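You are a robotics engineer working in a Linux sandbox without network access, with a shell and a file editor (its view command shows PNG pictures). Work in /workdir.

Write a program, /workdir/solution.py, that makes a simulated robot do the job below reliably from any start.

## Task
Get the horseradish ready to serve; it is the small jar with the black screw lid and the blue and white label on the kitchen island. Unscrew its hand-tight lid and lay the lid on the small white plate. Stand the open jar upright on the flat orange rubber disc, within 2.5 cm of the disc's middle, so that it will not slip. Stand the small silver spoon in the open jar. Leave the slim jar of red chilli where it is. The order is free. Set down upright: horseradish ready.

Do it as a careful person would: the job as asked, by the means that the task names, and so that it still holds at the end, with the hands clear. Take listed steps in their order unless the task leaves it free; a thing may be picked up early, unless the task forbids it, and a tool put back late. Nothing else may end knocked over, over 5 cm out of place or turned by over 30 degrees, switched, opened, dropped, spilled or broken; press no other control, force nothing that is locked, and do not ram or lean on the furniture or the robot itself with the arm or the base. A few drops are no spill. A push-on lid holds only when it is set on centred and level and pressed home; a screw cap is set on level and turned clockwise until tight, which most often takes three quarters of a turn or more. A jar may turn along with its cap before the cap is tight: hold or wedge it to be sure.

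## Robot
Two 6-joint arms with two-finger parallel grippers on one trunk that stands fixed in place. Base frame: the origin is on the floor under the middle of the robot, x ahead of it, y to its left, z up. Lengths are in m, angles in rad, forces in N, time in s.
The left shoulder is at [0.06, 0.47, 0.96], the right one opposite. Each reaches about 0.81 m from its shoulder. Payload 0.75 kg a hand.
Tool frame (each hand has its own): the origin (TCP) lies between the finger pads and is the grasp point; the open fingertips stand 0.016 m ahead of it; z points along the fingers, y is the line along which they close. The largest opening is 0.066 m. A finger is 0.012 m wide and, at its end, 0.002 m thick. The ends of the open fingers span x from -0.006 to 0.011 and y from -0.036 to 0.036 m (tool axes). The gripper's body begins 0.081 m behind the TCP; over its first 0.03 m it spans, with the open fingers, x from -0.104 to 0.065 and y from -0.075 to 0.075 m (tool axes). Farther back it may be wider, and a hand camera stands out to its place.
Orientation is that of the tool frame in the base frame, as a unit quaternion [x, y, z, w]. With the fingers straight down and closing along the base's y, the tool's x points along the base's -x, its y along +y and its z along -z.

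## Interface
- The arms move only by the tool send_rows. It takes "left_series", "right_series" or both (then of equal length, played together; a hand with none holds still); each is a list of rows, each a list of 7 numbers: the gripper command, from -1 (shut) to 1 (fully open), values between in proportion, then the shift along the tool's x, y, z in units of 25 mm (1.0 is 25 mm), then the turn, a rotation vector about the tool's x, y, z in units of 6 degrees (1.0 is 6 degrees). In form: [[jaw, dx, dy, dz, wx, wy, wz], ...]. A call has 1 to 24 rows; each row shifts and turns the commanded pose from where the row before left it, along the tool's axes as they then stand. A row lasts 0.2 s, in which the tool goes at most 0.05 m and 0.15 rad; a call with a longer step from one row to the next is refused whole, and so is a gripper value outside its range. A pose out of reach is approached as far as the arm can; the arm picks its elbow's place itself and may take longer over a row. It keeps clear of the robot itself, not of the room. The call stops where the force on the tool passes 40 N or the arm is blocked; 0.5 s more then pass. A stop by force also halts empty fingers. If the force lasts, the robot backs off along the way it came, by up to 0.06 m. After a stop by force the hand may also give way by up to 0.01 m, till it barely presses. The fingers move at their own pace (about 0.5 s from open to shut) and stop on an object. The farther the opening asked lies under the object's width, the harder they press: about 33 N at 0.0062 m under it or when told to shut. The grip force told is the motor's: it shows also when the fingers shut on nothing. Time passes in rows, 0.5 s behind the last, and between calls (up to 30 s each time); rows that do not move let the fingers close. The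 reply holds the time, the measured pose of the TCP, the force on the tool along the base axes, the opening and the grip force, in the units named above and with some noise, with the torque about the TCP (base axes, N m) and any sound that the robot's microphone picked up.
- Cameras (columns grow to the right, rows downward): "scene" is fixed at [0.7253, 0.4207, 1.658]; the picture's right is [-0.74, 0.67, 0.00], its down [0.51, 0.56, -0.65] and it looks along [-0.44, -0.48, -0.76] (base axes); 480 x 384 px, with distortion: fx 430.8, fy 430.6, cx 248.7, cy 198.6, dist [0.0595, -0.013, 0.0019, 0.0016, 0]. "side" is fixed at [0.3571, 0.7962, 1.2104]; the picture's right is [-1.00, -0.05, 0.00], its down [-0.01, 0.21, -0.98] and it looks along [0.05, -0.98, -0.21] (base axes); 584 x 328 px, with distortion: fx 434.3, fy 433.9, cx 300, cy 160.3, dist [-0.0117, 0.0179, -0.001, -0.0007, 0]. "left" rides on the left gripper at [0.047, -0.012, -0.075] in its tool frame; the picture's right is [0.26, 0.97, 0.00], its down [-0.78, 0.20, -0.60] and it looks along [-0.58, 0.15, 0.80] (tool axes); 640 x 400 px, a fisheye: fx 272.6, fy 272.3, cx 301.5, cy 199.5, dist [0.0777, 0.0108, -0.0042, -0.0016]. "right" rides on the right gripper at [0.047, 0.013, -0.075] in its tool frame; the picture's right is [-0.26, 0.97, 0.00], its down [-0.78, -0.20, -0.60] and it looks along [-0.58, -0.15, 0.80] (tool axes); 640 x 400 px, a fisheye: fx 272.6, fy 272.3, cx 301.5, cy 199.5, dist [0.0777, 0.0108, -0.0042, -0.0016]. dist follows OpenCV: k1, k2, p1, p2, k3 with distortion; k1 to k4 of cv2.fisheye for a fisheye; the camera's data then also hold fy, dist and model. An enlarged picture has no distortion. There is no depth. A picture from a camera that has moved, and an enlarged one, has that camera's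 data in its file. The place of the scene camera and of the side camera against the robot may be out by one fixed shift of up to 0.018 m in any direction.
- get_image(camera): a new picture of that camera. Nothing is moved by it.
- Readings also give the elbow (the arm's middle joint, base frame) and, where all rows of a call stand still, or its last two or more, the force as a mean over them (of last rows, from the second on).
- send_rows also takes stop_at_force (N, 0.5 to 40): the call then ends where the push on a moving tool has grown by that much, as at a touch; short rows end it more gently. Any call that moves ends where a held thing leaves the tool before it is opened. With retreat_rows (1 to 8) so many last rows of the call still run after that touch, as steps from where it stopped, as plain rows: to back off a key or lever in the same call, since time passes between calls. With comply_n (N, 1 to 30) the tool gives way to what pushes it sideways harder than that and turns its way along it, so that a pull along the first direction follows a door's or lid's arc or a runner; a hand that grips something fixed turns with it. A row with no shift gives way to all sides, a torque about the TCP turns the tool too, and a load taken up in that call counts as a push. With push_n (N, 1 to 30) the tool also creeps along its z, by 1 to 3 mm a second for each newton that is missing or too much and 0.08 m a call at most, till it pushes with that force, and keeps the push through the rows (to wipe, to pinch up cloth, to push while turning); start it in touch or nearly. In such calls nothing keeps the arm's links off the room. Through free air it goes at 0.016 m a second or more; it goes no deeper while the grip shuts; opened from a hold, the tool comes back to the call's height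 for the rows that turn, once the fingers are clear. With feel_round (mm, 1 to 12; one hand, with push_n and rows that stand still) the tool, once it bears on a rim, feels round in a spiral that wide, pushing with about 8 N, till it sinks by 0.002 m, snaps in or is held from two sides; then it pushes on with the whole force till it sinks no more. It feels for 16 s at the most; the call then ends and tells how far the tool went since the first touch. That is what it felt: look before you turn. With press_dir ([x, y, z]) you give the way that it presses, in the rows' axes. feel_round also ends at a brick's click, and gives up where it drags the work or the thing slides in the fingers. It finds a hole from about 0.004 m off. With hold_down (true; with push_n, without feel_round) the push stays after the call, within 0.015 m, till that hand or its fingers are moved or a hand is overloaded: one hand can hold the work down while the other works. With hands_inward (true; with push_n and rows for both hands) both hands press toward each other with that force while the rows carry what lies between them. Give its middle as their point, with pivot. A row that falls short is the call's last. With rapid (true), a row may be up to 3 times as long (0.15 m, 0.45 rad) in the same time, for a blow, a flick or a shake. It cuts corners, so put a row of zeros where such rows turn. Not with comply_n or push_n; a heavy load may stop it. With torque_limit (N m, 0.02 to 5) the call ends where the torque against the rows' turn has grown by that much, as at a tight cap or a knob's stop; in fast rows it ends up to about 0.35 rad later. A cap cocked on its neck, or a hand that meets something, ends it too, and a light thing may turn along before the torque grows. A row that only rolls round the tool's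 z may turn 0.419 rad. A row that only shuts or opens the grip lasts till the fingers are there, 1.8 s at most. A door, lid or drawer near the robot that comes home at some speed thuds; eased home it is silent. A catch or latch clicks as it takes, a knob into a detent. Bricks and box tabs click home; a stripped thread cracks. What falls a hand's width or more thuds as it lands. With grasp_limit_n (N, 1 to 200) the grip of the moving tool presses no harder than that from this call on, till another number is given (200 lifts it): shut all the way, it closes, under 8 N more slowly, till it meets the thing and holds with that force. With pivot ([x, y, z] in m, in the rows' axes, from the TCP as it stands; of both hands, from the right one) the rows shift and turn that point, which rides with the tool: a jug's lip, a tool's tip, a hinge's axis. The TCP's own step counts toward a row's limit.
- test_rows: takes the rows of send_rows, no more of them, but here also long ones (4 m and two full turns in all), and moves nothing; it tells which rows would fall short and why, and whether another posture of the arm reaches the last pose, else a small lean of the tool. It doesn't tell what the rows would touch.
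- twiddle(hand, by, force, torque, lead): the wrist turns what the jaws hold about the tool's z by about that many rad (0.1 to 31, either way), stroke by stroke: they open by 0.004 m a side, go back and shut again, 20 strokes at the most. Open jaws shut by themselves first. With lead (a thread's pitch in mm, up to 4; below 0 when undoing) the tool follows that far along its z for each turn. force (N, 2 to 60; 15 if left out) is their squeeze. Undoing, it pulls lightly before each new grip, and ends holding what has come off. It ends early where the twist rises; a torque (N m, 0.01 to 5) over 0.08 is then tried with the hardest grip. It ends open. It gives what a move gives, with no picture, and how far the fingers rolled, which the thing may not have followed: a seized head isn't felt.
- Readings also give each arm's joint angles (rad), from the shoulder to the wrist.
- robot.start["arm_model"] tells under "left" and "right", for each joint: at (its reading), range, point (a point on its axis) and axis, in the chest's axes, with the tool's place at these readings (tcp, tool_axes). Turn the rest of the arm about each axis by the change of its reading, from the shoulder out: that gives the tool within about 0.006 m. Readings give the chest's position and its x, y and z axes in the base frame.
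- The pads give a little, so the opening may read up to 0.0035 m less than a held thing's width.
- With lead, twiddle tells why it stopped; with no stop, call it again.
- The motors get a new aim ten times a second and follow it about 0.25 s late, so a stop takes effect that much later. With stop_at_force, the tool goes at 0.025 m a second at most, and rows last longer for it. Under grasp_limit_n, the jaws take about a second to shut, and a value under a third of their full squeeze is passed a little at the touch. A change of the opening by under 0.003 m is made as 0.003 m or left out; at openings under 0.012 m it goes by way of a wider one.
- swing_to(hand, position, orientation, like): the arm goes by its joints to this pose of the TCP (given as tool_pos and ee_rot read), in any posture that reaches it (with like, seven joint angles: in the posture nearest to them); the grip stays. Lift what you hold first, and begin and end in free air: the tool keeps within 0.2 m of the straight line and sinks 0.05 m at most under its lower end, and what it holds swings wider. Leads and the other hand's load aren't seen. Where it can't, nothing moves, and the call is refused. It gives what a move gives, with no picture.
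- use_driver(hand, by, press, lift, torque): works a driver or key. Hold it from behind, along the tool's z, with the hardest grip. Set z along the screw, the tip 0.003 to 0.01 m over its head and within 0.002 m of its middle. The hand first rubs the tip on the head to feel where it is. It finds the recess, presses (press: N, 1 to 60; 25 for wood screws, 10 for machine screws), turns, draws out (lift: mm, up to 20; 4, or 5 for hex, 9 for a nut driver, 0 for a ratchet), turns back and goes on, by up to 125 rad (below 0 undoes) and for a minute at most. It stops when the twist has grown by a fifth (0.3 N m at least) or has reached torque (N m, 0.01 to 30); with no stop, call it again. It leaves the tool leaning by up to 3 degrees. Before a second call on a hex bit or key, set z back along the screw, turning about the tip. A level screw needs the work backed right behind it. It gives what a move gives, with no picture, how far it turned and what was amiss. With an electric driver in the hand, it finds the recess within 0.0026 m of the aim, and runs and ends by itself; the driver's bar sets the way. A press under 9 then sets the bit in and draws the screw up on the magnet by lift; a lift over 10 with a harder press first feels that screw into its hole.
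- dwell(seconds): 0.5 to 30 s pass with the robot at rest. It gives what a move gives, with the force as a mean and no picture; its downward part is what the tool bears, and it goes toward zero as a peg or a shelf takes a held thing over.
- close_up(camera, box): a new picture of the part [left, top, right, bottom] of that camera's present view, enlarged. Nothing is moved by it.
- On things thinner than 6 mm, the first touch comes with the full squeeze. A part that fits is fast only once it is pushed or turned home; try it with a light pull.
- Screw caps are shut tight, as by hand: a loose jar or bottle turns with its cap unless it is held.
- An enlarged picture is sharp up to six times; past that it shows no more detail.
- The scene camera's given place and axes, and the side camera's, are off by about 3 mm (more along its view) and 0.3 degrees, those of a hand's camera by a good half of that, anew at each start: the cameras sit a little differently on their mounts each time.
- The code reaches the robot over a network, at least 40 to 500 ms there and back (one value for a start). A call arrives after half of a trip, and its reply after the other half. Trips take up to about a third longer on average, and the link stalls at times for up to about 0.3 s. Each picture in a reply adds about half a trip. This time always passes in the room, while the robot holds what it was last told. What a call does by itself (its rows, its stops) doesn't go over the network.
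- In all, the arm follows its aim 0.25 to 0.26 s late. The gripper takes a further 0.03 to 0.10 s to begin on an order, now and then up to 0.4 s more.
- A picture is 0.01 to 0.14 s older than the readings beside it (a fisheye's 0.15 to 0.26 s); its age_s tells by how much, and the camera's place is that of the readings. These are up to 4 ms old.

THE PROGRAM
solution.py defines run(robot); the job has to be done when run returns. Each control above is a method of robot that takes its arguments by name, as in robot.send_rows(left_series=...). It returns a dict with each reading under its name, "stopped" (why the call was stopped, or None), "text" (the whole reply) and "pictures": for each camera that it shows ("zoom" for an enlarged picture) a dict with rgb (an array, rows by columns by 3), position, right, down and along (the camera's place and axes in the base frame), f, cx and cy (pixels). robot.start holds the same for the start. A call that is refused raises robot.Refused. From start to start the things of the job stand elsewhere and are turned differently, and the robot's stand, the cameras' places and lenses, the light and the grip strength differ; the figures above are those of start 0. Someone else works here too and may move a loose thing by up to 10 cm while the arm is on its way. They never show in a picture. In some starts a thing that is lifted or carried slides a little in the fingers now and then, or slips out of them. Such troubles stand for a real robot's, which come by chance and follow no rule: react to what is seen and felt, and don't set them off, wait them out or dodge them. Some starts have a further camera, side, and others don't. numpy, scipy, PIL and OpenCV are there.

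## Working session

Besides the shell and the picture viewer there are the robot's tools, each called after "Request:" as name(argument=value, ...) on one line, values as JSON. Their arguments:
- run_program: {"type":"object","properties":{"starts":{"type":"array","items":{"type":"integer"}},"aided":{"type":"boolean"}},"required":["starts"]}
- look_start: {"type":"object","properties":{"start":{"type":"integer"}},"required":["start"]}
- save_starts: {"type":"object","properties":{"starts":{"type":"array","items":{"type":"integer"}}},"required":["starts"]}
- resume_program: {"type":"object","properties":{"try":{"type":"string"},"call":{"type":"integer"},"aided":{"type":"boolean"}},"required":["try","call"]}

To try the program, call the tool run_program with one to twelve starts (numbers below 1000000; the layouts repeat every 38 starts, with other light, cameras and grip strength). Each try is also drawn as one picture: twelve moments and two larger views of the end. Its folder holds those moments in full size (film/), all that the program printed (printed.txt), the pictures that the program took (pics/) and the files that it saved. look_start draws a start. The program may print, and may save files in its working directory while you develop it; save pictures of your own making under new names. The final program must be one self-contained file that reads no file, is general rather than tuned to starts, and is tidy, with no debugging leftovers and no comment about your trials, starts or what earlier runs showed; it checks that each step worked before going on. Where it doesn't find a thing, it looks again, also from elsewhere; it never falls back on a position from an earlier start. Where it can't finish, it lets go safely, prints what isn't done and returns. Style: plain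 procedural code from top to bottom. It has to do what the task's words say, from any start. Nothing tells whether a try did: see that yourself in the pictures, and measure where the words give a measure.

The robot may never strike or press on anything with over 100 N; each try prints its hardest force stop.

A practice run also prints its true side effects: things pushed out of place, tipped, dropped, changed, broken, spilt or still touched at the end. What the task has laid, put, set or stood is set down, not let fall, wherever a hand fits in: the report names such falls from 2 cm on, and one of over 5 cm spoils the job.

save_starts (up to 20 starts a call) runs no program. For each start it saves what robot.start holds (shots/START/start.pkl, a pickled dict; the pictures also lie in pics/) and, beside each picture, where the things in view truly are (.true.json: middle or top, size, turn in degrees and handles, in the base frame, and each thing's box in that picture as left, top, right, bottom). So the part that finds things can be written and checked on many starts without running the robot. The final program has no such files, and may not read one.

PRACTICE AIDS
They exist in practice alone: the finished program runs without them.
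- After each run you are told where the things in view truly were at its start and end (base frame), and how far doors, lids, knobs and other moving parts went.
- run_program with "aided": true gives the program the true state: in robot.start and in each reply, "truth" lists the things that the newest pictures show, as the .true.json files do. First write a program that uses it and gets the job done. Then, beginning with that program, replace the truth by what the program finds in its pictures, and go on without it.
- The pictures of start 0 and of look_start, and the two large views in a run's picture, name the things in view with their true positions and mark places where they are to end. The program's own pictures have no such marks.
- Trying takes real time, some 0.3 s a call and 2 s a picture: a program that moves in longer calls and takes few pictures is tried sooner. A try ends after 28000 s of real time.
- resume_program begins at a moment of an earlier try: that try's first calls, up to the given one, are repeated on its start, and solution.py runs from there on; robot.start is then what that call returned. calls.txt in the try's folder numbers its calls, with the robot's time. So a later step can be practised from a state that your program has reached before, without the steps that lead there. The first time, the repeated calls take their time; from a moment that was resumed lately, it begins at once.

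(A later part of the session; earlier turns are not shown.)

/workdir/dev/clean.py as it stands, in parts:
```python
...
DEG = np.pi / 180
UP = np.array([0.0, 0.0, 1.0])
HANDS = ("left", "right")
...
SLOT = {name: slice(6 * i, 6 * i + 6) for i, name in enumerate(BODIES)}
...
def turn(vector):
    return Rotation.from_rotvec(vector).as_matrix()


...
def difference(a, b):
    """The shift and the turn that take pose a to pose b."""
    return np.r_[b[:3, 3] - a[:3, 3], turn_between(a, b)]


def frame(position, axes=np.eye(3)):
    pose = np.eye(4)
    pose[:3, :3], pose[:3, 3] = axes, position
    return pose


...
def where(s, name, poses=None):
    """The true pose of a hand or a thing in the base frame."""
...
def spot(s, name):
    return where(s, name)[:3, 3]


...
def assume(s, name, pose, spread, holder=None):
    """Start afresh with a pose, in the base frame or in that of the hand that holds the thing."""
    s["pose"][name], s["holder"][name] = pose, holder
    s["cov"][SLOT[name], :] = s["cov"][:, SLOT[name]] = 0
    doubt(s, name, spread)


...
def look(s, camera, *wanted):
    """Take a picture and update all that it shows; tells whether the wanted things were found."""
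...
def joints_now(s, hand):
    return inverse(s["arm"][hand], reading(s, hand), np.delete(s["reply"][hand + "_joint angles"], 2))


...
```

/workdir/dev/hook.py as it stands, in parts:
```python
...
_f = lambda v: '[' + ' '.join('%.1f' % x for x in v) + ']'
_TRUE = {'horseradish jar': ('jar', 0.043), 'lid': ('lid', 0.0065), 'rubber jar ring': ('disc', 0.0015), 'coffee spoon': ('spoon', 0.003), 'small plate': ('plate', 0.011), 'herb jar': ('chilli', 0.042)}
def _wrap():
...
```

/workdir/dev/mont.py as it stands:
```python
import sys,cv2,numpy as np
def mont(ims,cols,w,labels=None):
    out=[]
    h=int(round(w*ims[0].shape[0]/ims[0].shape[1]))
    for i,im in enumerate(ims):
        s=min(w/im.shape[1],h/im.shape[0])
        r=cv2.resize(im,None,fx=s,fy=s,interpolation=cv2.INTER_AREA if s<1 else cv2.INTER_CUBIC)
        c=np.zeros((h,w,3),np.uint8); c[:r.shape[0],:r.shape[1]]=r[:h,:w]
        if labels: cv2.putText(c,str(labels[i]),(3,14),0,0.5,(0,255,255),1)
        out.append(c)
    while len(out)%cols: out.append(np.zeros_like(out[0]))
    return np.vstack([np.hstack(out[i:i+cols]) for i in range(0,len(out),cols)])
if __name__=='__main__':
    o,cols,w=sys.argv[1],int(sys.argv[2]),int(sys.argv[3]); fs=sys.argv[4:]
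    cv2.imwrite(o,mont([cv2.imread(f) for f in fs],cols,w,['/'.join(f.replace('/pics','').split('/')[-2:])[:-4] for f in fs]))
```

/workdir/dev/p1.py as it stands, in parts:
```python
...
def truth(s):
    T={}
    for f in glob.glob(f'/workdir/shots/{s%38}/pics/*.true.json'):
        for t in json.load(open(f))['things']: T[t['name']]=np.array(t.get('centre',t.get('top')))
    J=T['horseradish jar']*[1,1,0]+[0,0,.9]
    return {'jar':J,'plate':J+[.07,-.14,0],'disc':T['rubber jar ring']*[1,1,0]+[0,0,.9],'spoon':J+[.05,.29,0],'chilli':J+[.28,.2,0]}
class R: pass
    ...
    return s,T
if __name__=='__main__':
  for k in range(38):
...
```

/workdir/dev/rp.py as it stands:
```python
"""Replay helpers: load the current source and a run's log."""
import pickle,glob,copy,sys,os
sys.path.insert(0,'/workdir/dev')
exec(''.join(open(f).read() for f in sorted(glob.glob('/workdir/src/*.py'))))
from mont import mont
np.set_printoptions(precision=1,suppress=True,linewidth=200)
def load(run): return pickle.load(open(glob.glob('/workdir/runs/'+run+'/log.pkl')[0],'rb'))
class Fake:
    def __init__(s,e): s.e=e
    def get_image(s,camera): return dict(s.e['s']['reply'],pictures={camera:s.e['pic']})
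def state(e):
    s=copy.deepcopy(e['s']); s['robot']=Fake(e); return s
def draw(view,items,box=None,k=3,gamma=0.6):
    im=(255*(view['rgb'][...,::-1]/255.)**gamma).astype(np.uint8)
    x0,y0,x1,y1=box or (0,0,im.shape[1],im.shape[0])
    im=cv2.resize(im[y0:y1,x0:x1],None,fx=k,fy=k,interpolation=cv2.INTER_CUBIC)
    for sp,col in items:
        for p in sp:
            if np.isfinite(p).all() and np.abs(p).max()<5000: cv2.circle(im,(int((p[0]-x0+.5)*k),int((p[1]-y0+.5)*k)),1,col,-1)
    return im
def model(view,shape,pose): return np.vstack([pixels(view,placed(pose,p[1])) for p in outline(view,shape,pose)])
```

View /workdir/dev/m1.png

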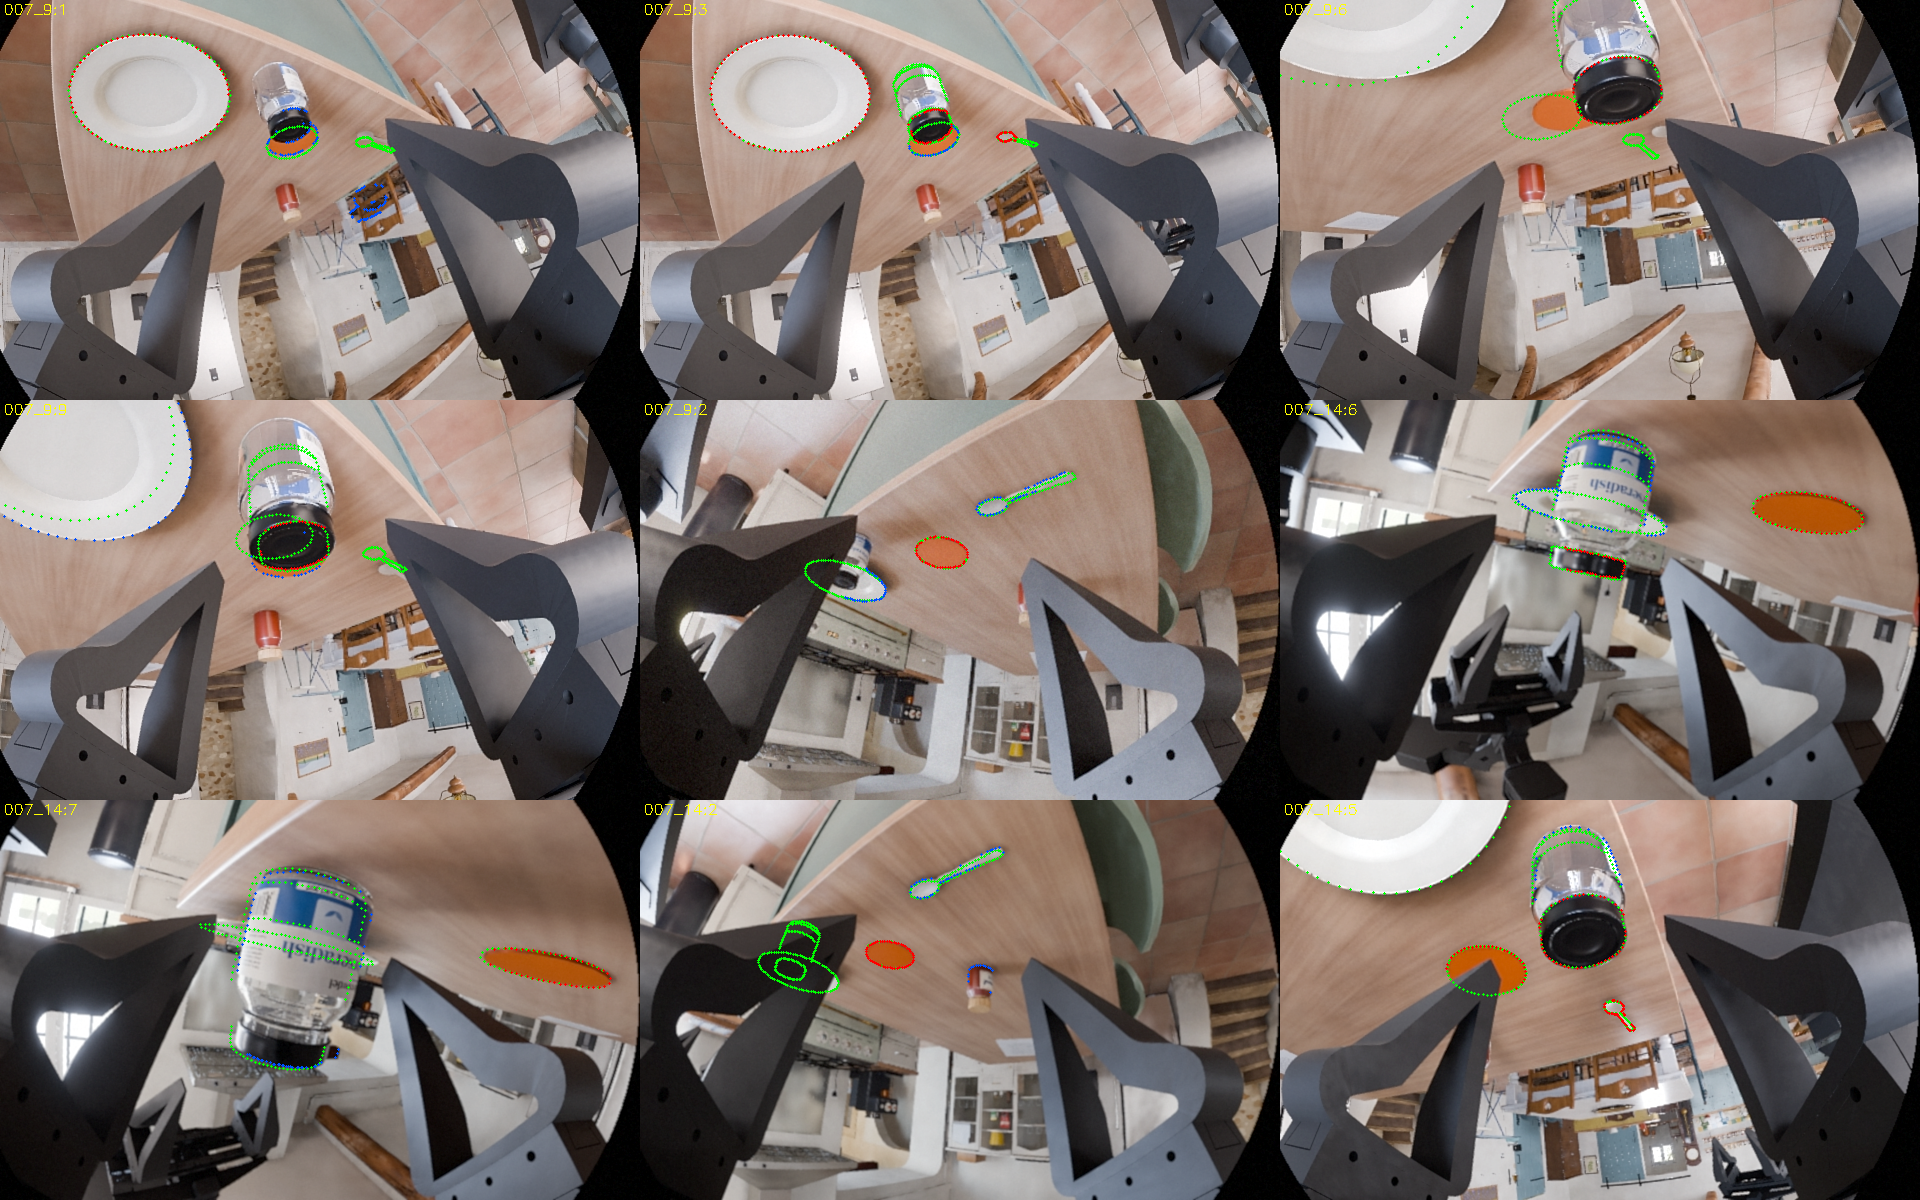

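```bash
cd /workdir/dev && cat > b1.py <<'E'
"""True hand errors per picture, with the things at their true places."""
from rp import *
import rp
from p1 import truth
def true_bias(e,k,init):
    s=state(e); T=truth(k); cam=e['camera']
    now={}
    for t in (e['truth'] or []):
        n={'horseradish jar':'jar','lid':'lid','rubber jar ring':'disc','coffee spoon':'spoon','small plate':'plate','herb jar':'chilli'}.get(t['name'])
        if n: now[n]=t
    s['pose']={h:s['pose'][h] for h in HANDS+('scene',)}; s['holder']={h:None for h in s['pose']}
    s['cov']=np.eye(len(s['cov']))*1e-8
    for n,h in (('plate',.011),('disc',.0015),('jar',.043),('lid',.0065),('spoon',.003),('chilli',.042)):
        if n in now and (n!='spoon' or now[n]['centre'][2]<.905) and not now[n].get('tilt'):
            assume(s,n,frame(np.array(now[n]['centre'])-UP*h,turn(UP*(now[n]['yaw']*DEG if n=='spoon' else 0))),np.repeat([.0005,.002],3))
    if 'jar' in s['pose'] and 'lid' in s['pose'] and abs(spot(s,'lid')[2]-spot(s,'jar')[2]-.076)<.006:
        assume(s,'lid',np.linalg.inv(where(s,'jar'))@where(s,'lid'),np.repeat([.0005,.002],3),'jar')
    s['posture']={h:joints_now(s,h) for h in HANDS}
    assume(s,cam,init,np.repeat([.006,3*DEG],3)); look(s,cam)
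    assume(s,cam,s['pose'][cam],np.repeat([.004,1.5*DEG],3)); look(s,cam)
    return s['pose'][cam],np.sqrt(np.diag(s['cov'])[SLOT[cam]]),joints_now(s,cam)
if __name__=='__main__':
    for run in sys.argv[1:]:
        L=load(run.replace('_','_start')); k=int(run.split('_')[1]); out=[]
        for hand in HANDS:
            last=None
            for i,e in enumerate(L):
                if e.get('camera')!=hand: continue
                q=joints_now(e['s'],hand)
                if last is not None and np.abs(q-last).max()<0.04: continue
                last=q
                b,sd,q=true_bias(e,k,frame([0,0,0],e['after'][hand][:3,:3]))
                if sd[3:].max()<1*DEG:
                    print(run,hand[0],'%2d'%i,'q',np.round(q/DEG),'b',difference(np.eye(4),b)*np.repeat([1000,1/DEG],3),'sd %.1f %.1f'%(sd[:3].max()*1000,sd[3:].max()/DEG))
                    out.append((hand,i,q,b,sd,e['s']['arm'][hand]))
        pickle.dump(out,open('bias_%s.pkl'%run,'wb'))
E
(python3 b1.py 007_9 007_14 > o1.txt &  python3 b1.py 007_0 007_5 > o2.txt; wait); cat o1.txt o2.txt
```

```text
007_9 l  2 q [ 30.  -7.  90.  10.  70. -21.] b [ 1.8  0.  -3.2  1.3 -0.6  1.8] sd 3.5 0.5
007_9 r  1 q [ 32.  -5.  89.   8.  69. -19.] b [ -5.2   2.9 -16.1  -6.8  -6.2   4.6] sd 1.5 0.3
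007_9 r  6 q [ 31.  19.  77.  17.  53. -46.] b [  0.9 -12.3 -23.5  -2.5  -7.9   7. ] sd 1.4 0.8
007_9 r  9 q [ 38.  20.  74.   2.  59. -24.] b [  2.9  -4.6 -17.1  -5.6  -6.3   6.7] sd 1.3 0.7
007_9 r 12 q [ 39.  28.  63.   2.  59. -18.] b [  1.1  -7.3 -16.7  -6.   -5.3   6.8] sd 0.9 0.4
007_9 r 14 q [ 37.  -2.  86.  -2.  76. -16.] b [  1.    4.8 -10.2  -7.7  -5.6   3.4] sd 1.3 0.3
007_14 l  6 q [ 50.  29.  81.  58.  20. -64.] b [ 6.3 -8.4 -2.8  1.  -0.4  4. ] sd 2.4 0.7
007_14 l  7 q [ 51.  40.  70.  52.  16. -55.] b [  4.5 -12.7   0.5   0.2  -0.5   4.1] sd 1.7 0.6
007_14 l 11 q [ 47.  30.  80.  60.  24. -66.] b [11.4 -4.7 -6.9  2.9  0.4  5. ] sd 1.9 0.7
007_14 l 12 q [ 49.  42.  66.  60.  22. -65.] b [  6.8 -10.7   1.7   0.6   0.3   4.4] sd 1.5 0.7
007_14 l 16 q [ 47.  30.  80.  64.  23. -70.] b [ 7.7 -8.5 -2.7  1.3  0.4  4.2] sd 1.9 0.7
007_14 l 17 q [ 50.  46.  60.  54.  23. -58.] b [  5.3 -11.    2.8   0.4  -0.    4.1] sd 1.6 0.7
007_14 r  1 q [ 31.  -7.  90.  10.  70. -20.] b [ 0.2 -0.5  0.5  1.6  1.9 -6.4] sd 1.3 0.3
007_14 r  5 q [ 26.  14.  79.  23.  72. -51.] b [ 1.9  1.2  1.7  0.4  3.2 -5.4] sd 1.1 0.3
007_14 r 10 q [ 27.  12.  81.  22.  68. -45.] b [ 2.   1.5  1.3  0.8  3.1 -5.7] sd 1.1 0.3
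007_14 r 19 q [ 30.  -8.  92.  11.  66. -15.] b [ 0.  -1.   0.8  1.7  1.7 -6.6] sd 1.3 0.3
007_0 l  2 q [ 30.  -7.  90.  10.  70. -21.] b [ 0.1 -1.1  1.6 -0.6 -1.9 -1.4] sd 2.8 0.6
007_0 l  6 q [ 39.  27.  83.  65.  48. -90.] b [ 5.1  1.8 -2.5 -0.7 -0.8 -0.7] sd 1.5 0.6
007_0 l  7 q [ 44.  37.  77.  71.  42. -93.] b [ 8.4  3.5 -3.4  1.3 -0.6  0.9] sd 1.2 0.8
007_0 l 28 q [ 32.  36.  69.  62.  38. -77.] b [-0.1  2.2 -3.9 -1.4 -0.8 -1.2] sd 3.4 0.7
007_0 l 30 q [ 30.  -7.  89.  11.  72. -22.] b [-5.  -0.8 -1.8 -0.5 -0.8 -1.8] sd 2.5 0.5
007_0 l 32 q [ 22.  18.  80.  12.  78. -72.] b [-0.9  1.4  3.6 -1.4 -1.3 -1.6] sd 1.7 0.5
007_0 l 33 q [ 25.  21.  85.  13.  70. -71.] b [-1.4  1.9  4.4 -0.5 -1.7 -1.9] sd 1.1 0.4
007_0 l 34 q [ 24.  23.  87.  15.  66. -73.] b [-1.1  1.2  2.8  0.2 -1.3 -2. ] sd 1.2 0.5
007_0 l 43 q [37. 41. 62. 79. 25. 93.] b [-2.6 -0.6  0.   1.4  1.2 -1.5] sd 3.9 0.9
007_0 l 44 q [34. 25. 81. 86. 28. 84.] b [-0.1 -1.7 -4.   1.5 -0.  -1.8] sd 0.9 0.3
007_0 l 46 q [ 31.  -7.  90.   9.  69. -22.] b [ 0.7  1.1  0.1 -0.4 -1.8 -1.3] sd 3.4 0.5
007_0 r  1 q [ 31.  -7.  90.  10.  70. -20.] b [ 0.3  1.8 -7.2 -0.9 -1.2  5.4] sd 1.6 0.3
007_0 r  5 q [ 42.   8.  86.   7.  62. -26.] b [ 2.1  2.4 -7.7 -1.1 -1.5  6. ] sd 1.2 0.5
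007_0 r  9 q [ 44.  16.  81.   6.  59. -24.] b [ 1.3  2.1 -4.9 -0.8 -1.5  5.3] sd 0.8 0.6
007_0 r 20 q [ 37.  30.  57.  23.  90. -89.] b [-0.   2.3 -2.5  0.9 -1.2  4.7] sd 2.1 0.6
007_0 r 23 q [  15.   32.   57.   24.   98. -109.] b [-1.2  1.5 -5.5  1.   0.1  5.4] sd 1.1 0.5
007_0 r 24 q [ 30.  -5.  90.  11.  69. -26.] b [ 0.3  5.3 -5.9  0.  -1.3  5.5] sd 1.5 0.3
007_5 l  2 q [ 31.  -7.  89.  10.  70. -20.] b [ 1.3 -5.9 -1.6  1.  -3.4 -2.2] sd 3.2 0.6
007_5 l  5 q [ 32.  -5.  88.   6.  72. -17.] b [ 1.3 -2.9  2.2  1.8 -3.3 -1.8] sd 2.8 0.6
007_5 l 10 q [  25.   38.   64.   59.   82. -102.] b [-8.9  2.2 -4.3 -3.8 -3.  -1.5] sd 3.1 0.7
007_5 l 14 q [  26.   31.   79.   61.   73. -103.] b [-8.6  2.9 -2.5 -3.6 -3.4 -2.2] sd 3.6 0.8
007_5 l 38 q [ 31.  -4.  86.  10.  74. -20.] b [-2.3 -3.1 -3.1  1.6 -2.6 -2.3] sd 2.2 0.5
007_5 l 40 q [ 10.  11.  92.  12.  74. -83.] b [-4.3  1.2  2.7 -0.6 -4.1 -2.5] sd 1.4 0.4
007_5 l 51 q [ 25.  25.  92. 106.  32.  61.] b [-2.2 -3.7 -1.   4.3 -0.7 -5.3] sd 3.8 0.8
007_5 l 52 q [ 21.  11. 105. 101.  36.  64.] b [ -1.3 -11.5  -9.    2.8   1.4  -3.4] sd 2.4 0.6
007_5 r  1 q [ 31.  -6.  89.   9.  70. -20.] b [-0.3 -0.5 -1.5 -1.1  1.4  2.8] sd 1.9 0.4
007_5 r  4 q [ 32.  -7.  92.   9.  67. -23.] b [ 0.5 -0.6 -0.5 -1.2  1.1  2.9] sd 1.9 0.4
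007_5 r  6 q [ 35. -10.  84.  -9.  92.  25.] b [-1.1  0.5 -0.9  0.7  1.5  1. ] sd 3.1 0.6
007_5 r  9 q [ 57.  25.  62. -10.  68.  20.] b [ 4.2 -7.  -3.9 -0.6  1.9  2.5] sd 0.9 0.2
007_5 r 13 q [55. 23. 67. -6. 64.  8.] b [ 4.8 -5.3 -4.5 -0.9  1.9  2.9] sd 1.0 0.2
007_5 r 28 q [ 46.  41.  37.  21.  86. -61.] b [ 2.9  3.6 -0.9 -0.7 -0.8  3.4] sd 3.6 1.0
007_5 r 31 q [ 25.  29.  62.  25.  82. -84.] b [ 3.2  0.6 -7.4 -1.9 -1.1  2. ] sd 1.1 0.4
007_5 r 32 q [ 32.  -6.  90.   7.  70. -21.] b [ 0.5 -1.  -0.8 -1.2  1.3  2.8] sd 1.8 0.4
```

```bash
cd /workdir && wc -l src/* dev/hook.py && cat src/a_head.py src/b_vision.py
```

```text
  125 src/a_head.py
  273 src/b_vision.py
  147 src/c_filter.py
  169 src/d_motion.py
  360 src/e_task.py
   90 dev/hook.py
 1164 total
"""Get the horseradish ready: lid on the plate, open jar on the disc, spoon in the jar.

The left hand holds the jar from the side while the right hand unscrews the lid and
lays it on the plate. The left hand then stands the jar on the disc and the spoon in it.

Things are found by fitting their outlines to the pictures. One filter keeps the poses
of the things together with the error of each hand's readings, so that every picture
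also tells where the hand truly is. Poses are 4 x 4 matrices; lengths are in m.
"""
import cv2
import numpy as np
from scipy.ndimage import gaussian_filter1d, map_coordinates
from scipy.spatial.transform import Rotation

DEG = np.pi / 180
UP = np.array([0.0, 0.0, 1.0])
HANDS = ("left", "right")
TABLE = 0.9                                  # height of the worktop
WORK_AREA = ((0.28, 0.88), (-0.58, 0.58))    # x and y range in which things are sought
FULL_OPENING = 0.066
# The openings that tell that a hand has the thing between its fingers.
GRIP_WIDTH = {"jar": (0.052, 0.063), "lid": (0.045, 0.054), "spoon": (0.003, 0.016)}
# Poses of the left hand to look from, as x, y, z, heading and pitch (degrees); the right's are mirrored.
VIEWPOINTS = ((0.40, 0.23, 1.12, -50, 62), (0.36, 0.30, 1.16, -5, 75), (0.46, 0.12, 1.14, -10, 70),
              (0.36, 0.12, 1.14, -70, 75))

# Round things as rings of (radius, height over the thing's foot).
LID = ((0.0255, 0.0), (0.0249, 0.010), (0.0246, 0.012), (0.0226, 0.013))
LID_SEAT = 0.076
JAR_BODY = ((0.0270, 0.0005), (0.0295, 0.003), (0.030, 0.006), (0.030, 0.057))
JAR_MOUTH = ((0.0225, 0.085),)
BLUE_BAND = (0.008, 0.0245)
DISC = ((0.046, 0.0), (0.046, 0.003))
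PLATE = ((0.095, 0.0215),)
PLATE_WELL = 0.005
CHILLI = ((0.022, 0.002), (0.024, 0.006), (0.024, 0.055))
# Half of the spoon's outline as (along, across, height), the bowl toward +x.
SPOON = [(0.0455 + 0.022 * np.cos(a), 0.014 * np.sin(a), 0.0055) for a in np.linspace(0, 2.92, 14)]
SPOON += [(-0.042, 0.0048, 0.003), (-0.0625, 0.0058, 0.003), (-0.0675, 0.0035, 0.003)]
# Two convex pieces that cover a fully open finger (mm, tool axes).
FINGER = (((-5, 32, 16), (10, 32, 16), (10, 37, 16), (19, 35, -20), (19, 56, -20), (-30, 37, -40), (-30, 61, -40)),
          ((19, 36, -20), (19, 58, -20), (29, 37, -33), (29, 62, -33), (26, 38, -60), (26, 62, -60),
           (-30, 37, -40), (-30, 61, -40), (-22, 38, -78), (20, 62, -78), (20, 38, -78)))
# Points on the rest of the gripper, with its camera mounts and wrist (mm, tool axes, one side).
GRIPPER = ((29, 38, -35), (29, 61, -35), (-29, 61, -42), (21, 75, -80), (-21, 75, -80), (21, 75, -104), (21, 40, -80),
           (57, 25, -77), (66, 25, -88), (66, 0, -88), (-60, 23, -90), (-102, 23, -99), (-102, 0, -99),
           (-113, 23, -123), (34, 28, -150), (-34, 28, -150), (34, 28, -200), (-34, 28, -200))
FINGERTIPS = ((-4, 36, 14), (8, 36, 14), (2, 0, 14), (16, 46, -10))

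# Radius and height of the space that each thing takes up.
BULK = {"plate": (0.095, 0.022), "disc": (0.046, 0.003), "jar": (0.030, 0.089), "lid": (0.026, 0.013),
        "spoon": (0.068, 0.006), "chilli": (0.024, 0.085)}
BODIES = HANDS + ("scene",) + tuple(BULK)
SLOT = {name: slice(6 * i, 6 * i + 6) for i, name in enumerate(BODIES)}


class Trouble(Exception):
    """The job cannot be carried on."""


# ---------------------------------------------------------------- geometry

def turn(vector):
    return Rotation.from_rotvec(vector).as_matrix()


def turn_between(a, b):
    """The rotation vector, in the base axes, that takes pose a's axes to pose b's."""
    return Rotation.from_matrix(b[:3, :3] @ a[:3, :3].T).as_rotvec()


def difference(a, b):
    """The shift and the turn that take pose a to pose b."""
    return np.r_[b[:3, 3] - a[:3, 3], turn_between(a, b)]


def frame(position, axes=np.eye(3)):
    pose = np.eye(4)
    pose[:3, :3], pose[:3, 3] = axes, position
    return pose


def nudged(pose, change):
    """The pose shifted by change[:3] and turned about its own origin by change[3:]."""
    return frame(pose[:3, 3] + change[:3], turn(change[3:]) @ pose[:3, :3])


def shifted(pose, shift):
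    return frame(pose[:3, 3] + shift, pose[:3, :3])


def placed(pose, points):
    return np.asarray(points) @ pose[:3, :3].T + pose[:3, 3]


def level(heading):
    return np.array([np.cos(heading), np.sin(heading), 0.0])


def heading_of(vector):
    return np.arctan2(vector[1], vector[0])


def pointing(heading, pitch, roll=0.0):
    """Tool axes with the fingers along a heading, pitched down, closing on a level line."""
    z = level(heading) * np.cos(pitch) - UP * np.sin(pitch)
    y = level(heading + np.pi / 2)
    return np.column_stack([np.cross(y, z), y, z]) @ turn(UP * roll)


def leaning(axis, towards=UP):
    """The least turn that takes a unit axis onto another."""
    normal = np.cross(axis, towards)
    return turn(normal / np.sinc(np.arccos(np.clip(axis @ towards, -0.999, 1)) / np.pi))


def both_sides(points):
    return np.vstack([points, np.array(points) * [1, -1, 1]]) / 1000


def ring(radius, height, count=120):
    angles = np.arange(count) * 2 * np.pi / count
    return np.stack([radius * np.cos(angles), radius * np.sin(angles), np.full(count, height)], 1)


# ---------------------------------------------------------------- pictures

def pixels(view, points):
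    """Where points, given in the camera's frame, lie in its picture."""
    x, y, z = np.moveaxis(points, -1, 0)
    k = view.get("dist")
    if view.get("model") == "fisheye":
        off_axis = np.hypot(x, y) + 1e-12
        angle = np.arctan2(off_axis, z)
        a2 = np.minimum(angle, 1.5) ** 2
        scale = angle * (1 + a2 * (k[0] + a2 * (k[1] + a2 * (k[2] + a2 * k[3])))) / off_axis
        a, b = x * scale, y * scale
    else:
        a, b = x / np.maximum(z, 1e-3), y / np.maximum(z, 1e-3)
        if k is not None:
            r2 = np.minimum(a * a + b * b, 2.0)
            scale = 1 + r2 * (k[0] + r2 * (k[1] + r2 * k[4]))
            a, b = (a * scale + 2 * k[2] * a * b + k[3] * (r2 + 2 * a * a),
                    b * scale + 2 * k[3] * a * b + k[2] * (r2 + 2 * b * b))
    return np.stack([view["cx"] + view["f"] * a, view["cy"] + view.get("fy", view["f"]) * b], -1)


def sample(image, spots, order=1):
    """The image's values at pixel spots; 0 outside it for order 0."""
    mode = "nearest" if order else "constant"
    return map_coordinates(image, [spots[..., 1], spots[..., 0]], order=order, mode=mode)


def make_view(s, camera, picture):
    """A picture with its camera's pose, its usable pixels and the cues that mark each thing."""
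    view = dict(picture, camera=camera)
    view["pose"] = frame(picture["position"], np.column_stack([picture[k] for k in ("right", "down", "along")]))
    height, width = picture["rgb"].shape[:2]
    hidden = np.zeros((height, width), np.uint8)
    if camera in HANDS:
        columns, rows = np.meshgrid(np.arange(width), np.arange(height))
        hidden[np.hypot(columns - view["cx"], rows - view["cy"]) > 1.2 * view["f"]] = 1
        tool = np.linalg.inv(view["pose"]) @ reading(s, camera)
        inward = np.array([0, (FULL_OPENING - opening(s, camera)) / 2, 0])
        for side in (1, -1):
            for piece in FINGER:
                corners = (np.array(piece) / 1000 - inward) * [1, side, 1]
                wire = np.vstack([np.linspace(a, b, 6) for a in corners for b in corners])
                spots = np.clip(pixels(view, placed(tool, wire)), -3000, 3000).astype(np.int32)
                cv2.fillConvexPoly(hidden, cv2.convexHull(spots), 1)
        hidden = cv2.dilate(hidden, np.ones((9, 9), np.uint8))
    view["usable"] = hidden == 0
    rgb = cv2.GaussianBlur(picture["rgb"].astype(np.float32), (0, 0), 0.7)
    red, green, blue = cv2.split(rgb)
    view["cue"] = {
        "dark": 80 / (rgb.mean(2) + 40),
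        "blue": 2 * np.maximum(blue - red, 0) / (blue + red + 20),
        "orange": 4 * (red - green) / (red + green + 20),
        "white": blue / 100,
        "silver": 3 * (blue - red) / (blue + red + 20) + blue / 200,
        "glass": np.sqrt(rgb + 10) / 6,
    }
    return view


def contour(view, pose, points, count, hull):
    """Evenly spread points of a closed outline and their outward normals in the picture."""
    spots = pixels(view, placed(pose, points))
    if hull:
        points = points[cv2.convexHull(spots.astype(np.float32), returnPoints=False)[:, 0]]
    points = np.vstack([points, points[:1]])
    spots = pixels(view, placed(pose, points))
    run_length = np.r_[0, np.cumsum(np.linalg.norm(np.diff(spots, axis=0), axis=1))]
    marks = np.linspace(0, run_length[-1], count, endpoint=False)

    def at(offset):
        return np.stack([np.interp((marks + offset) % run_length[-1], run_length, c) for c in points.T], 1)

    along = pixels(view, placed(pose, at(1.5))) - pixels(view, placed(pose, at(-1.5)))
    normals = along[:, ::-1] * [1, -1] / (np.linalg.norm(along, axis=1)[:, None] + 1e-9)
    return at(0), normals * np.sign(cv2.contourArea(spots.astype(np.float32), True))


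def outline(view, shape, pose):
    """A shape's outline as seen at a pose in the camera's frame: parts of (cue, points, normals)."""
    eye = np.linalg.inv(pose)[:3, 3]

    def part(cue, points, count, hull=False, keep=lambda height: height < 1):
        points, normals = contour(view, pose, points, count, hull)
        return cue, points[keep(points[:, 2])], normals[keep(points[:, 2])]

    def round_part(cue, rings, count, **options):
        return part(cue, np.vstack([ring(*size) for size in rings]), count, len(rings) > 1, **options)

    if shape == "plate":
        return [round_part("white", PLATE, 80)]
    if shape == "disc":
        return [round_part("orange", DISC, 50)]
    if shape == "chilli":
        return [round_part("orange", CHILLI, 40, keep=lambda height: height < 0.052)]
    if shape == "lid":
        return [round_part("dark", LID, 60, keep=lambda height: (height > 0.002) | (eye[2] > 0.004))]
    if shape == "spoon":
        half = np.array(SPOON)
        return [part("silver", np.vstack([half, half[:0:-1] * [1, -1, 1]]), 70)]
    near_side = 0.03 * np.array([level(heading_of(eye) + angle) for angle in np.linspace(-1, 1, 30)])
    band = np.vstack([near_side + UP * BLUE_BAND[0], near_side[::-1] + UP * BLUE_BAND[1]])
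    parts = [round_part("glass", JAR_BODY, 70, keep=lambda height: height < 0.055),
             part("blue", band, 50, keep=lambda height: np.abs(height - np.mean(BLUE_BAND)) > 0.008)]
    return parts + [round_part("glass", JAR_MOUTH, 40)] if shape == "open jar" else parts


def edges(view, cue, spots, normals, reach):
    """The strongest edge near each spot along its normal; which were found; which could be seen."""
    steps = np.arange(-reach - 2, reach + 2.01, 0.5)
    lines = spots[:, None] + normals[:, None] * steps[None, :, None]
    sideways = normals[:, None, ::-1] * [1, -1]
    slopes = [gaussian_filter1d(sum(sample(layer, lines + k * sideways) for k in (-1, 0, 1)) / 3, 1.5, 1, order=1)
              for layer in cv2.split(view["cue"][cue])]
    strength = 2 * (np.sqrt(np.mean(np.square(slopes), 0)) if cue == "glass" else -slopes[0])
    usable = sample(view["usable"], lines, 0)
    best = (strength * usable * np.exp(-0.5 * (steps / reach) ** 2))[:, 4:-4].argmax(1) + 4
    index = np.arange(len(spots))
    before, peak, after = (strength[index, best + k] for k in (-1, 0, 1))
    offset = steps[best] + 0.25 * np.clip((after - before) / np.maximum(2 * peak - before - after, 1e-6), -1, 1)
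    found = usable[index, best - 3] & usable[index, best + 3] & (peak > 0.03) & (peak >= np.maximum(before, after))
    return spots + normals * offset[:, None], found, sample(view["usable"], spots, 0)


def solve(misses, information, start, softness):
    """Robust least squares under a Gaussian prior about zero; gives the change and its information."""
    change = start.copy()
    for _ in range(5):
        miss = misses(change)
        slope = np.stack([(misses(change + 1e-5 * unit) - miss) / 1e-5 for unit in np.eye(len(change))], 1)
        weighted = slope.T / (1 + (miss / softness) ** 2)
        gained = weighted @ slope
        change -= np.linalg.solve(gained + information, weighted @ miss + information @ change)
    return change, gained


def rough_poses(view, shape, guess, cov):
    """The few poses, within the guess's uncertainty, at which the outline lies best on edges."""
    parts = outline(view, shape, guess)
    points = np.vstack([part[1] for part in parts])

    def middle(change):
        return pixels(view, placed(nudged(guess, change), points)).mean(0)

    centre = middle(np.zeros(6))
    slope = np.stack([middle(1e-4 * unit) - centre for unit in np.eye(6)], 1) / 1e-4
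    slack = np.clip(3 * np.sqrt(np.diag(slope @ cov @ slope.T)), 4, 70)
    step = int(np.ceil(slack.max() / 16))
    offsets = np.stack(np.meshgrid(*(np.arange(-n, n + 1) * step for n in slack.astype(int) // step)), -1).reshape(-1, 2)
    blur = max(1.0, 0.8 * step)
    gradients = [[(cv2.Sobel(layer, -1, 1, 0) * view["usable"], cv2.Sobel(layer, -1, 0, 1) * view["usable"])
                  for layer in cv2.split(cv2.GaussianBlur(view["cue"][cue], (0, 0), blur))] for cue, _, _ in parts]
    draws = np.random.default_rng(0).standard_normal((60, 6)) * np.linspace(0, 1.6, 60)[:, None]
    ranked = []
    for draw in draws:
        change = np.linalg.cholesky(cov) @ draw
        for _ in range(2):
            change[:3] -= np.linalg.pinv(slope[:, :3]) @ (middle(change) - centre)
        score = -0.1 * ((offsets / slack) ** 2).sum(1) - 0.002 * draw @ draw
        for (cue, own, normals), layers in zip(parts, gradients):
            spots = np.round(pixels(view, placed(nudged(guess, change), own))).astype(int) + offsets[:, None]
            columns, rows = np.moveaxis(np.clip(spots, 0, np.array(view["usable"].shape[::-1]) - 1), -1, 0)
            slopes = [across[rows, columns] * normals[:, 0] + down[rows, columns] * normals[:, 1] for across, down in layers]
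            strength = np.mean(np.abs(slopes), 0) if cue == "glass" else -slopes[0]
            score += np.tanh(1.2 * blur * strength).sum(1) / len(points)
        change[:3] += np.linalg.pinv(slope[:, :3]) @ offsets[score.argmax()]
        ranked.append((score.max(), change))
    return [nudged(guess, change) for _, change in sorted(ranked, key=lambda item: -item[0])[:3]], 3 + step


def refine(view, shape, guess, information, widest):
    """Draw an outline onto the nearest edges; the quality of each part is its share that lies on them."""
    change = np.zeros(6)
    for reach in (widest, 4, 3, 2, 2):
        pose = nudged(guess, change)
        parts = []
        for index, (cue, points, normals) in enumerate(outline(view, shape, pose)):
            spots, found, seen = edges(view, cue, pixels(view, placed(pose, points)), normals, reach)
            parts.append((points[found], spots[found], normals[found], np.full(found.sum(), index), seen))
        points, spots, normals, owner, seen = (np.concatenate(column) for column in zip(*parts))
        if len(points) < 12:
            return None

        def misses(trial):
            return np.sum((pixels(view, placed(nudged(guess, trial), points)) - spots) * normals, 1)

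        change, _ = solve(misses, information, change, reach / 3)
    pose = nudged(guess, change)
    close = np.abs(misses(change)) < 1.0
    quality = np.bincount(owner[close], minlength=len(parts)) / [max(part[4].sum(), 10) for part in parts]
    good = quality[owner] > 0.3
    return {"pose": pose, "points": points[good], "spots": spots[good], "normals": normals[good],
            "quality": quality, "count": close.sum(), "seen": seen.mean(), "colour": colour(view, shape, pose)}


def trace(view, shape, guess, cov):
    """Fit a shape to the picture near a guessed pose in the camera's frame; None if it is not there."""
    poses, widest = rough_poses(view, shape, guess, cov)
    fits = [refine(view, shape, pose, np.linalg.inv(cov), widest) for pose in poses]
    fit = max(fits, key=lambda fit: fit["count"] if fit else 0)
    return fit if believable(shape, fit) else None


def believable(shape, fit):
    """Whether enough of a fitted outline lies on edges, and the colour inside it is the thing's."""
    if fit is None or fit["seen"] < 0.45:
        return False
    if shape in ("jar", "open jar"):
        return fit["quality"][0] > 0.35 and fit["quality"][1:].max() > 0.5
    red, green, blue = fit["colour"]
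    if shape in ("disc", "chilli"):
        coloured = red > 40 and green < 0.72 * red and blue < 0.72 * red
    elif shape in ("plate", "spoon"):
        coloured = red > 90 and green > 0.78 * red and blue > 0.7 * red
    else:
        coloured = red < 140 and blue > 0.8 * red - 8
    return coloured and fit["quality"][0] > 0.55


def colour(view, shape, pose):
    """The middling red, green and blue of a shape's face."""
    if shape == "spoon":
        points = ring(0.007, 0.004, 24) + [0.0455, 0, 0]
    else:
        points = ring(*{"plate": (0.08, 0.018), "disc": (0.038, 0.003), "lid": (0.016, 0.008)}.get(shape, (0.012, 0.02)))
    spots = pixels(view, placed(pose, points))
    spots = spots[sample(view["usable"], spots, 0)]
    if not len(spots):
        return np.full(3, np.nan)
    return np.array([np.median(sample(layer, spots)) for layer in cv2.split(view["rgb"])], float)


def candidates(view, shape, camera_pose, foot):
    """Likely poses of a shape with its foot at a given height, best first, from a plan view."""
    cue, radius, height, gap, full = {
        "plate": ("white", 0.095, 0.021, 0.014, 0.5), "disc": ("orange", 0.046, 0.003, 0.012, 0.5),
        "lid": ("dark", 0.025, 0.007, 0.011, 0.8), "chilli": ("orange", 0.028, 0.025, 0.018, 0.6),
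        "open jar": ("blue", 0.02, 0.016, 0.02, 0.3), "spoon": ("silver", 0.0, 0.004, 0.0, 0.4)}[shape]
    if shape == "spoon":
        middle = np.array([(x, 0, 0) for x in np.linspace(-0.055, 0.015, 6)])
        bowl = np.array([level(a) for a in np.linspace(-2.2, 2.2, 8)])
        inner = np.vstack([middle, middle, bowl * [0.013, 0.007, 0] + [0.0455, 0, 0]])
        outer = np.vstack([middle + [0, 0.012, 0], middle - [0, 0.012, 0], bowl * [0.032, 0.021, 0] + [0.0455, 0, 0]])
        headings = np.arange(60) * 6 * DEG
    else:
        inner = np.vstack([ring(radius - gap, 0, 16), ring(0.3 * radius, 0, 16)])
        outer = np.vstack([ring(radius + gap, 0, 16)] * 2)
        headings = [0.0]
    cell, border = 0.0025, 48
    xs, ys = (np.arange(low - border * cell, high + border * cell, cell) for low, high in WORK_AREA)
    plan = np.stack(np.broadcast_arrays(xs[:, None], ys[None], foot + height), -1)
    spots = pixels(view, placed(np.linalg.inv(camera_pose), plan))
    values = np.where(sample(view["usable"], spots, 0), sample(view["cue"][cue], spots), np.nan) / np.float32(full)

    def moved_plan(point):
        i, j = np.round(point[:2] / cell).astype(int) + border
        return values[i:i + len(xs) - 2 * border, j:j + len(ys) - 2 * border]

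    scores = []
    for heading in headings:
        axes = turn(UP * heading)
        contrast = np.array([moved_plan(axes @ a) - moved_plan(axes @ b) for a, b in zip(inner, outer)])
        known = np.isfinite(contrast).sum(0)
        scores.append(np.nansum(np.clip(contrast, -1, 1), 0) / np.maximum(known, 0.75 * len(inner)))
    which, score = np.argmax(scores, 0), cv2.GaussianBlur(np.max(scores, 0).astype(np.float32), (0, 0), 0.7)
    found = []
    while len(found) < 3 and score.max() > 0.4:
        i, j = np.unravel_index(score.argmax(), score.shape)
        found.append(frame([xs[i + border], ys[j + border], foot], turn(UP * headings[which[i, j]])))
        cv2.circle(score, (int(j), int(i)), int(max(radius, 0.035) / cell), 0, -1)
    return found
```

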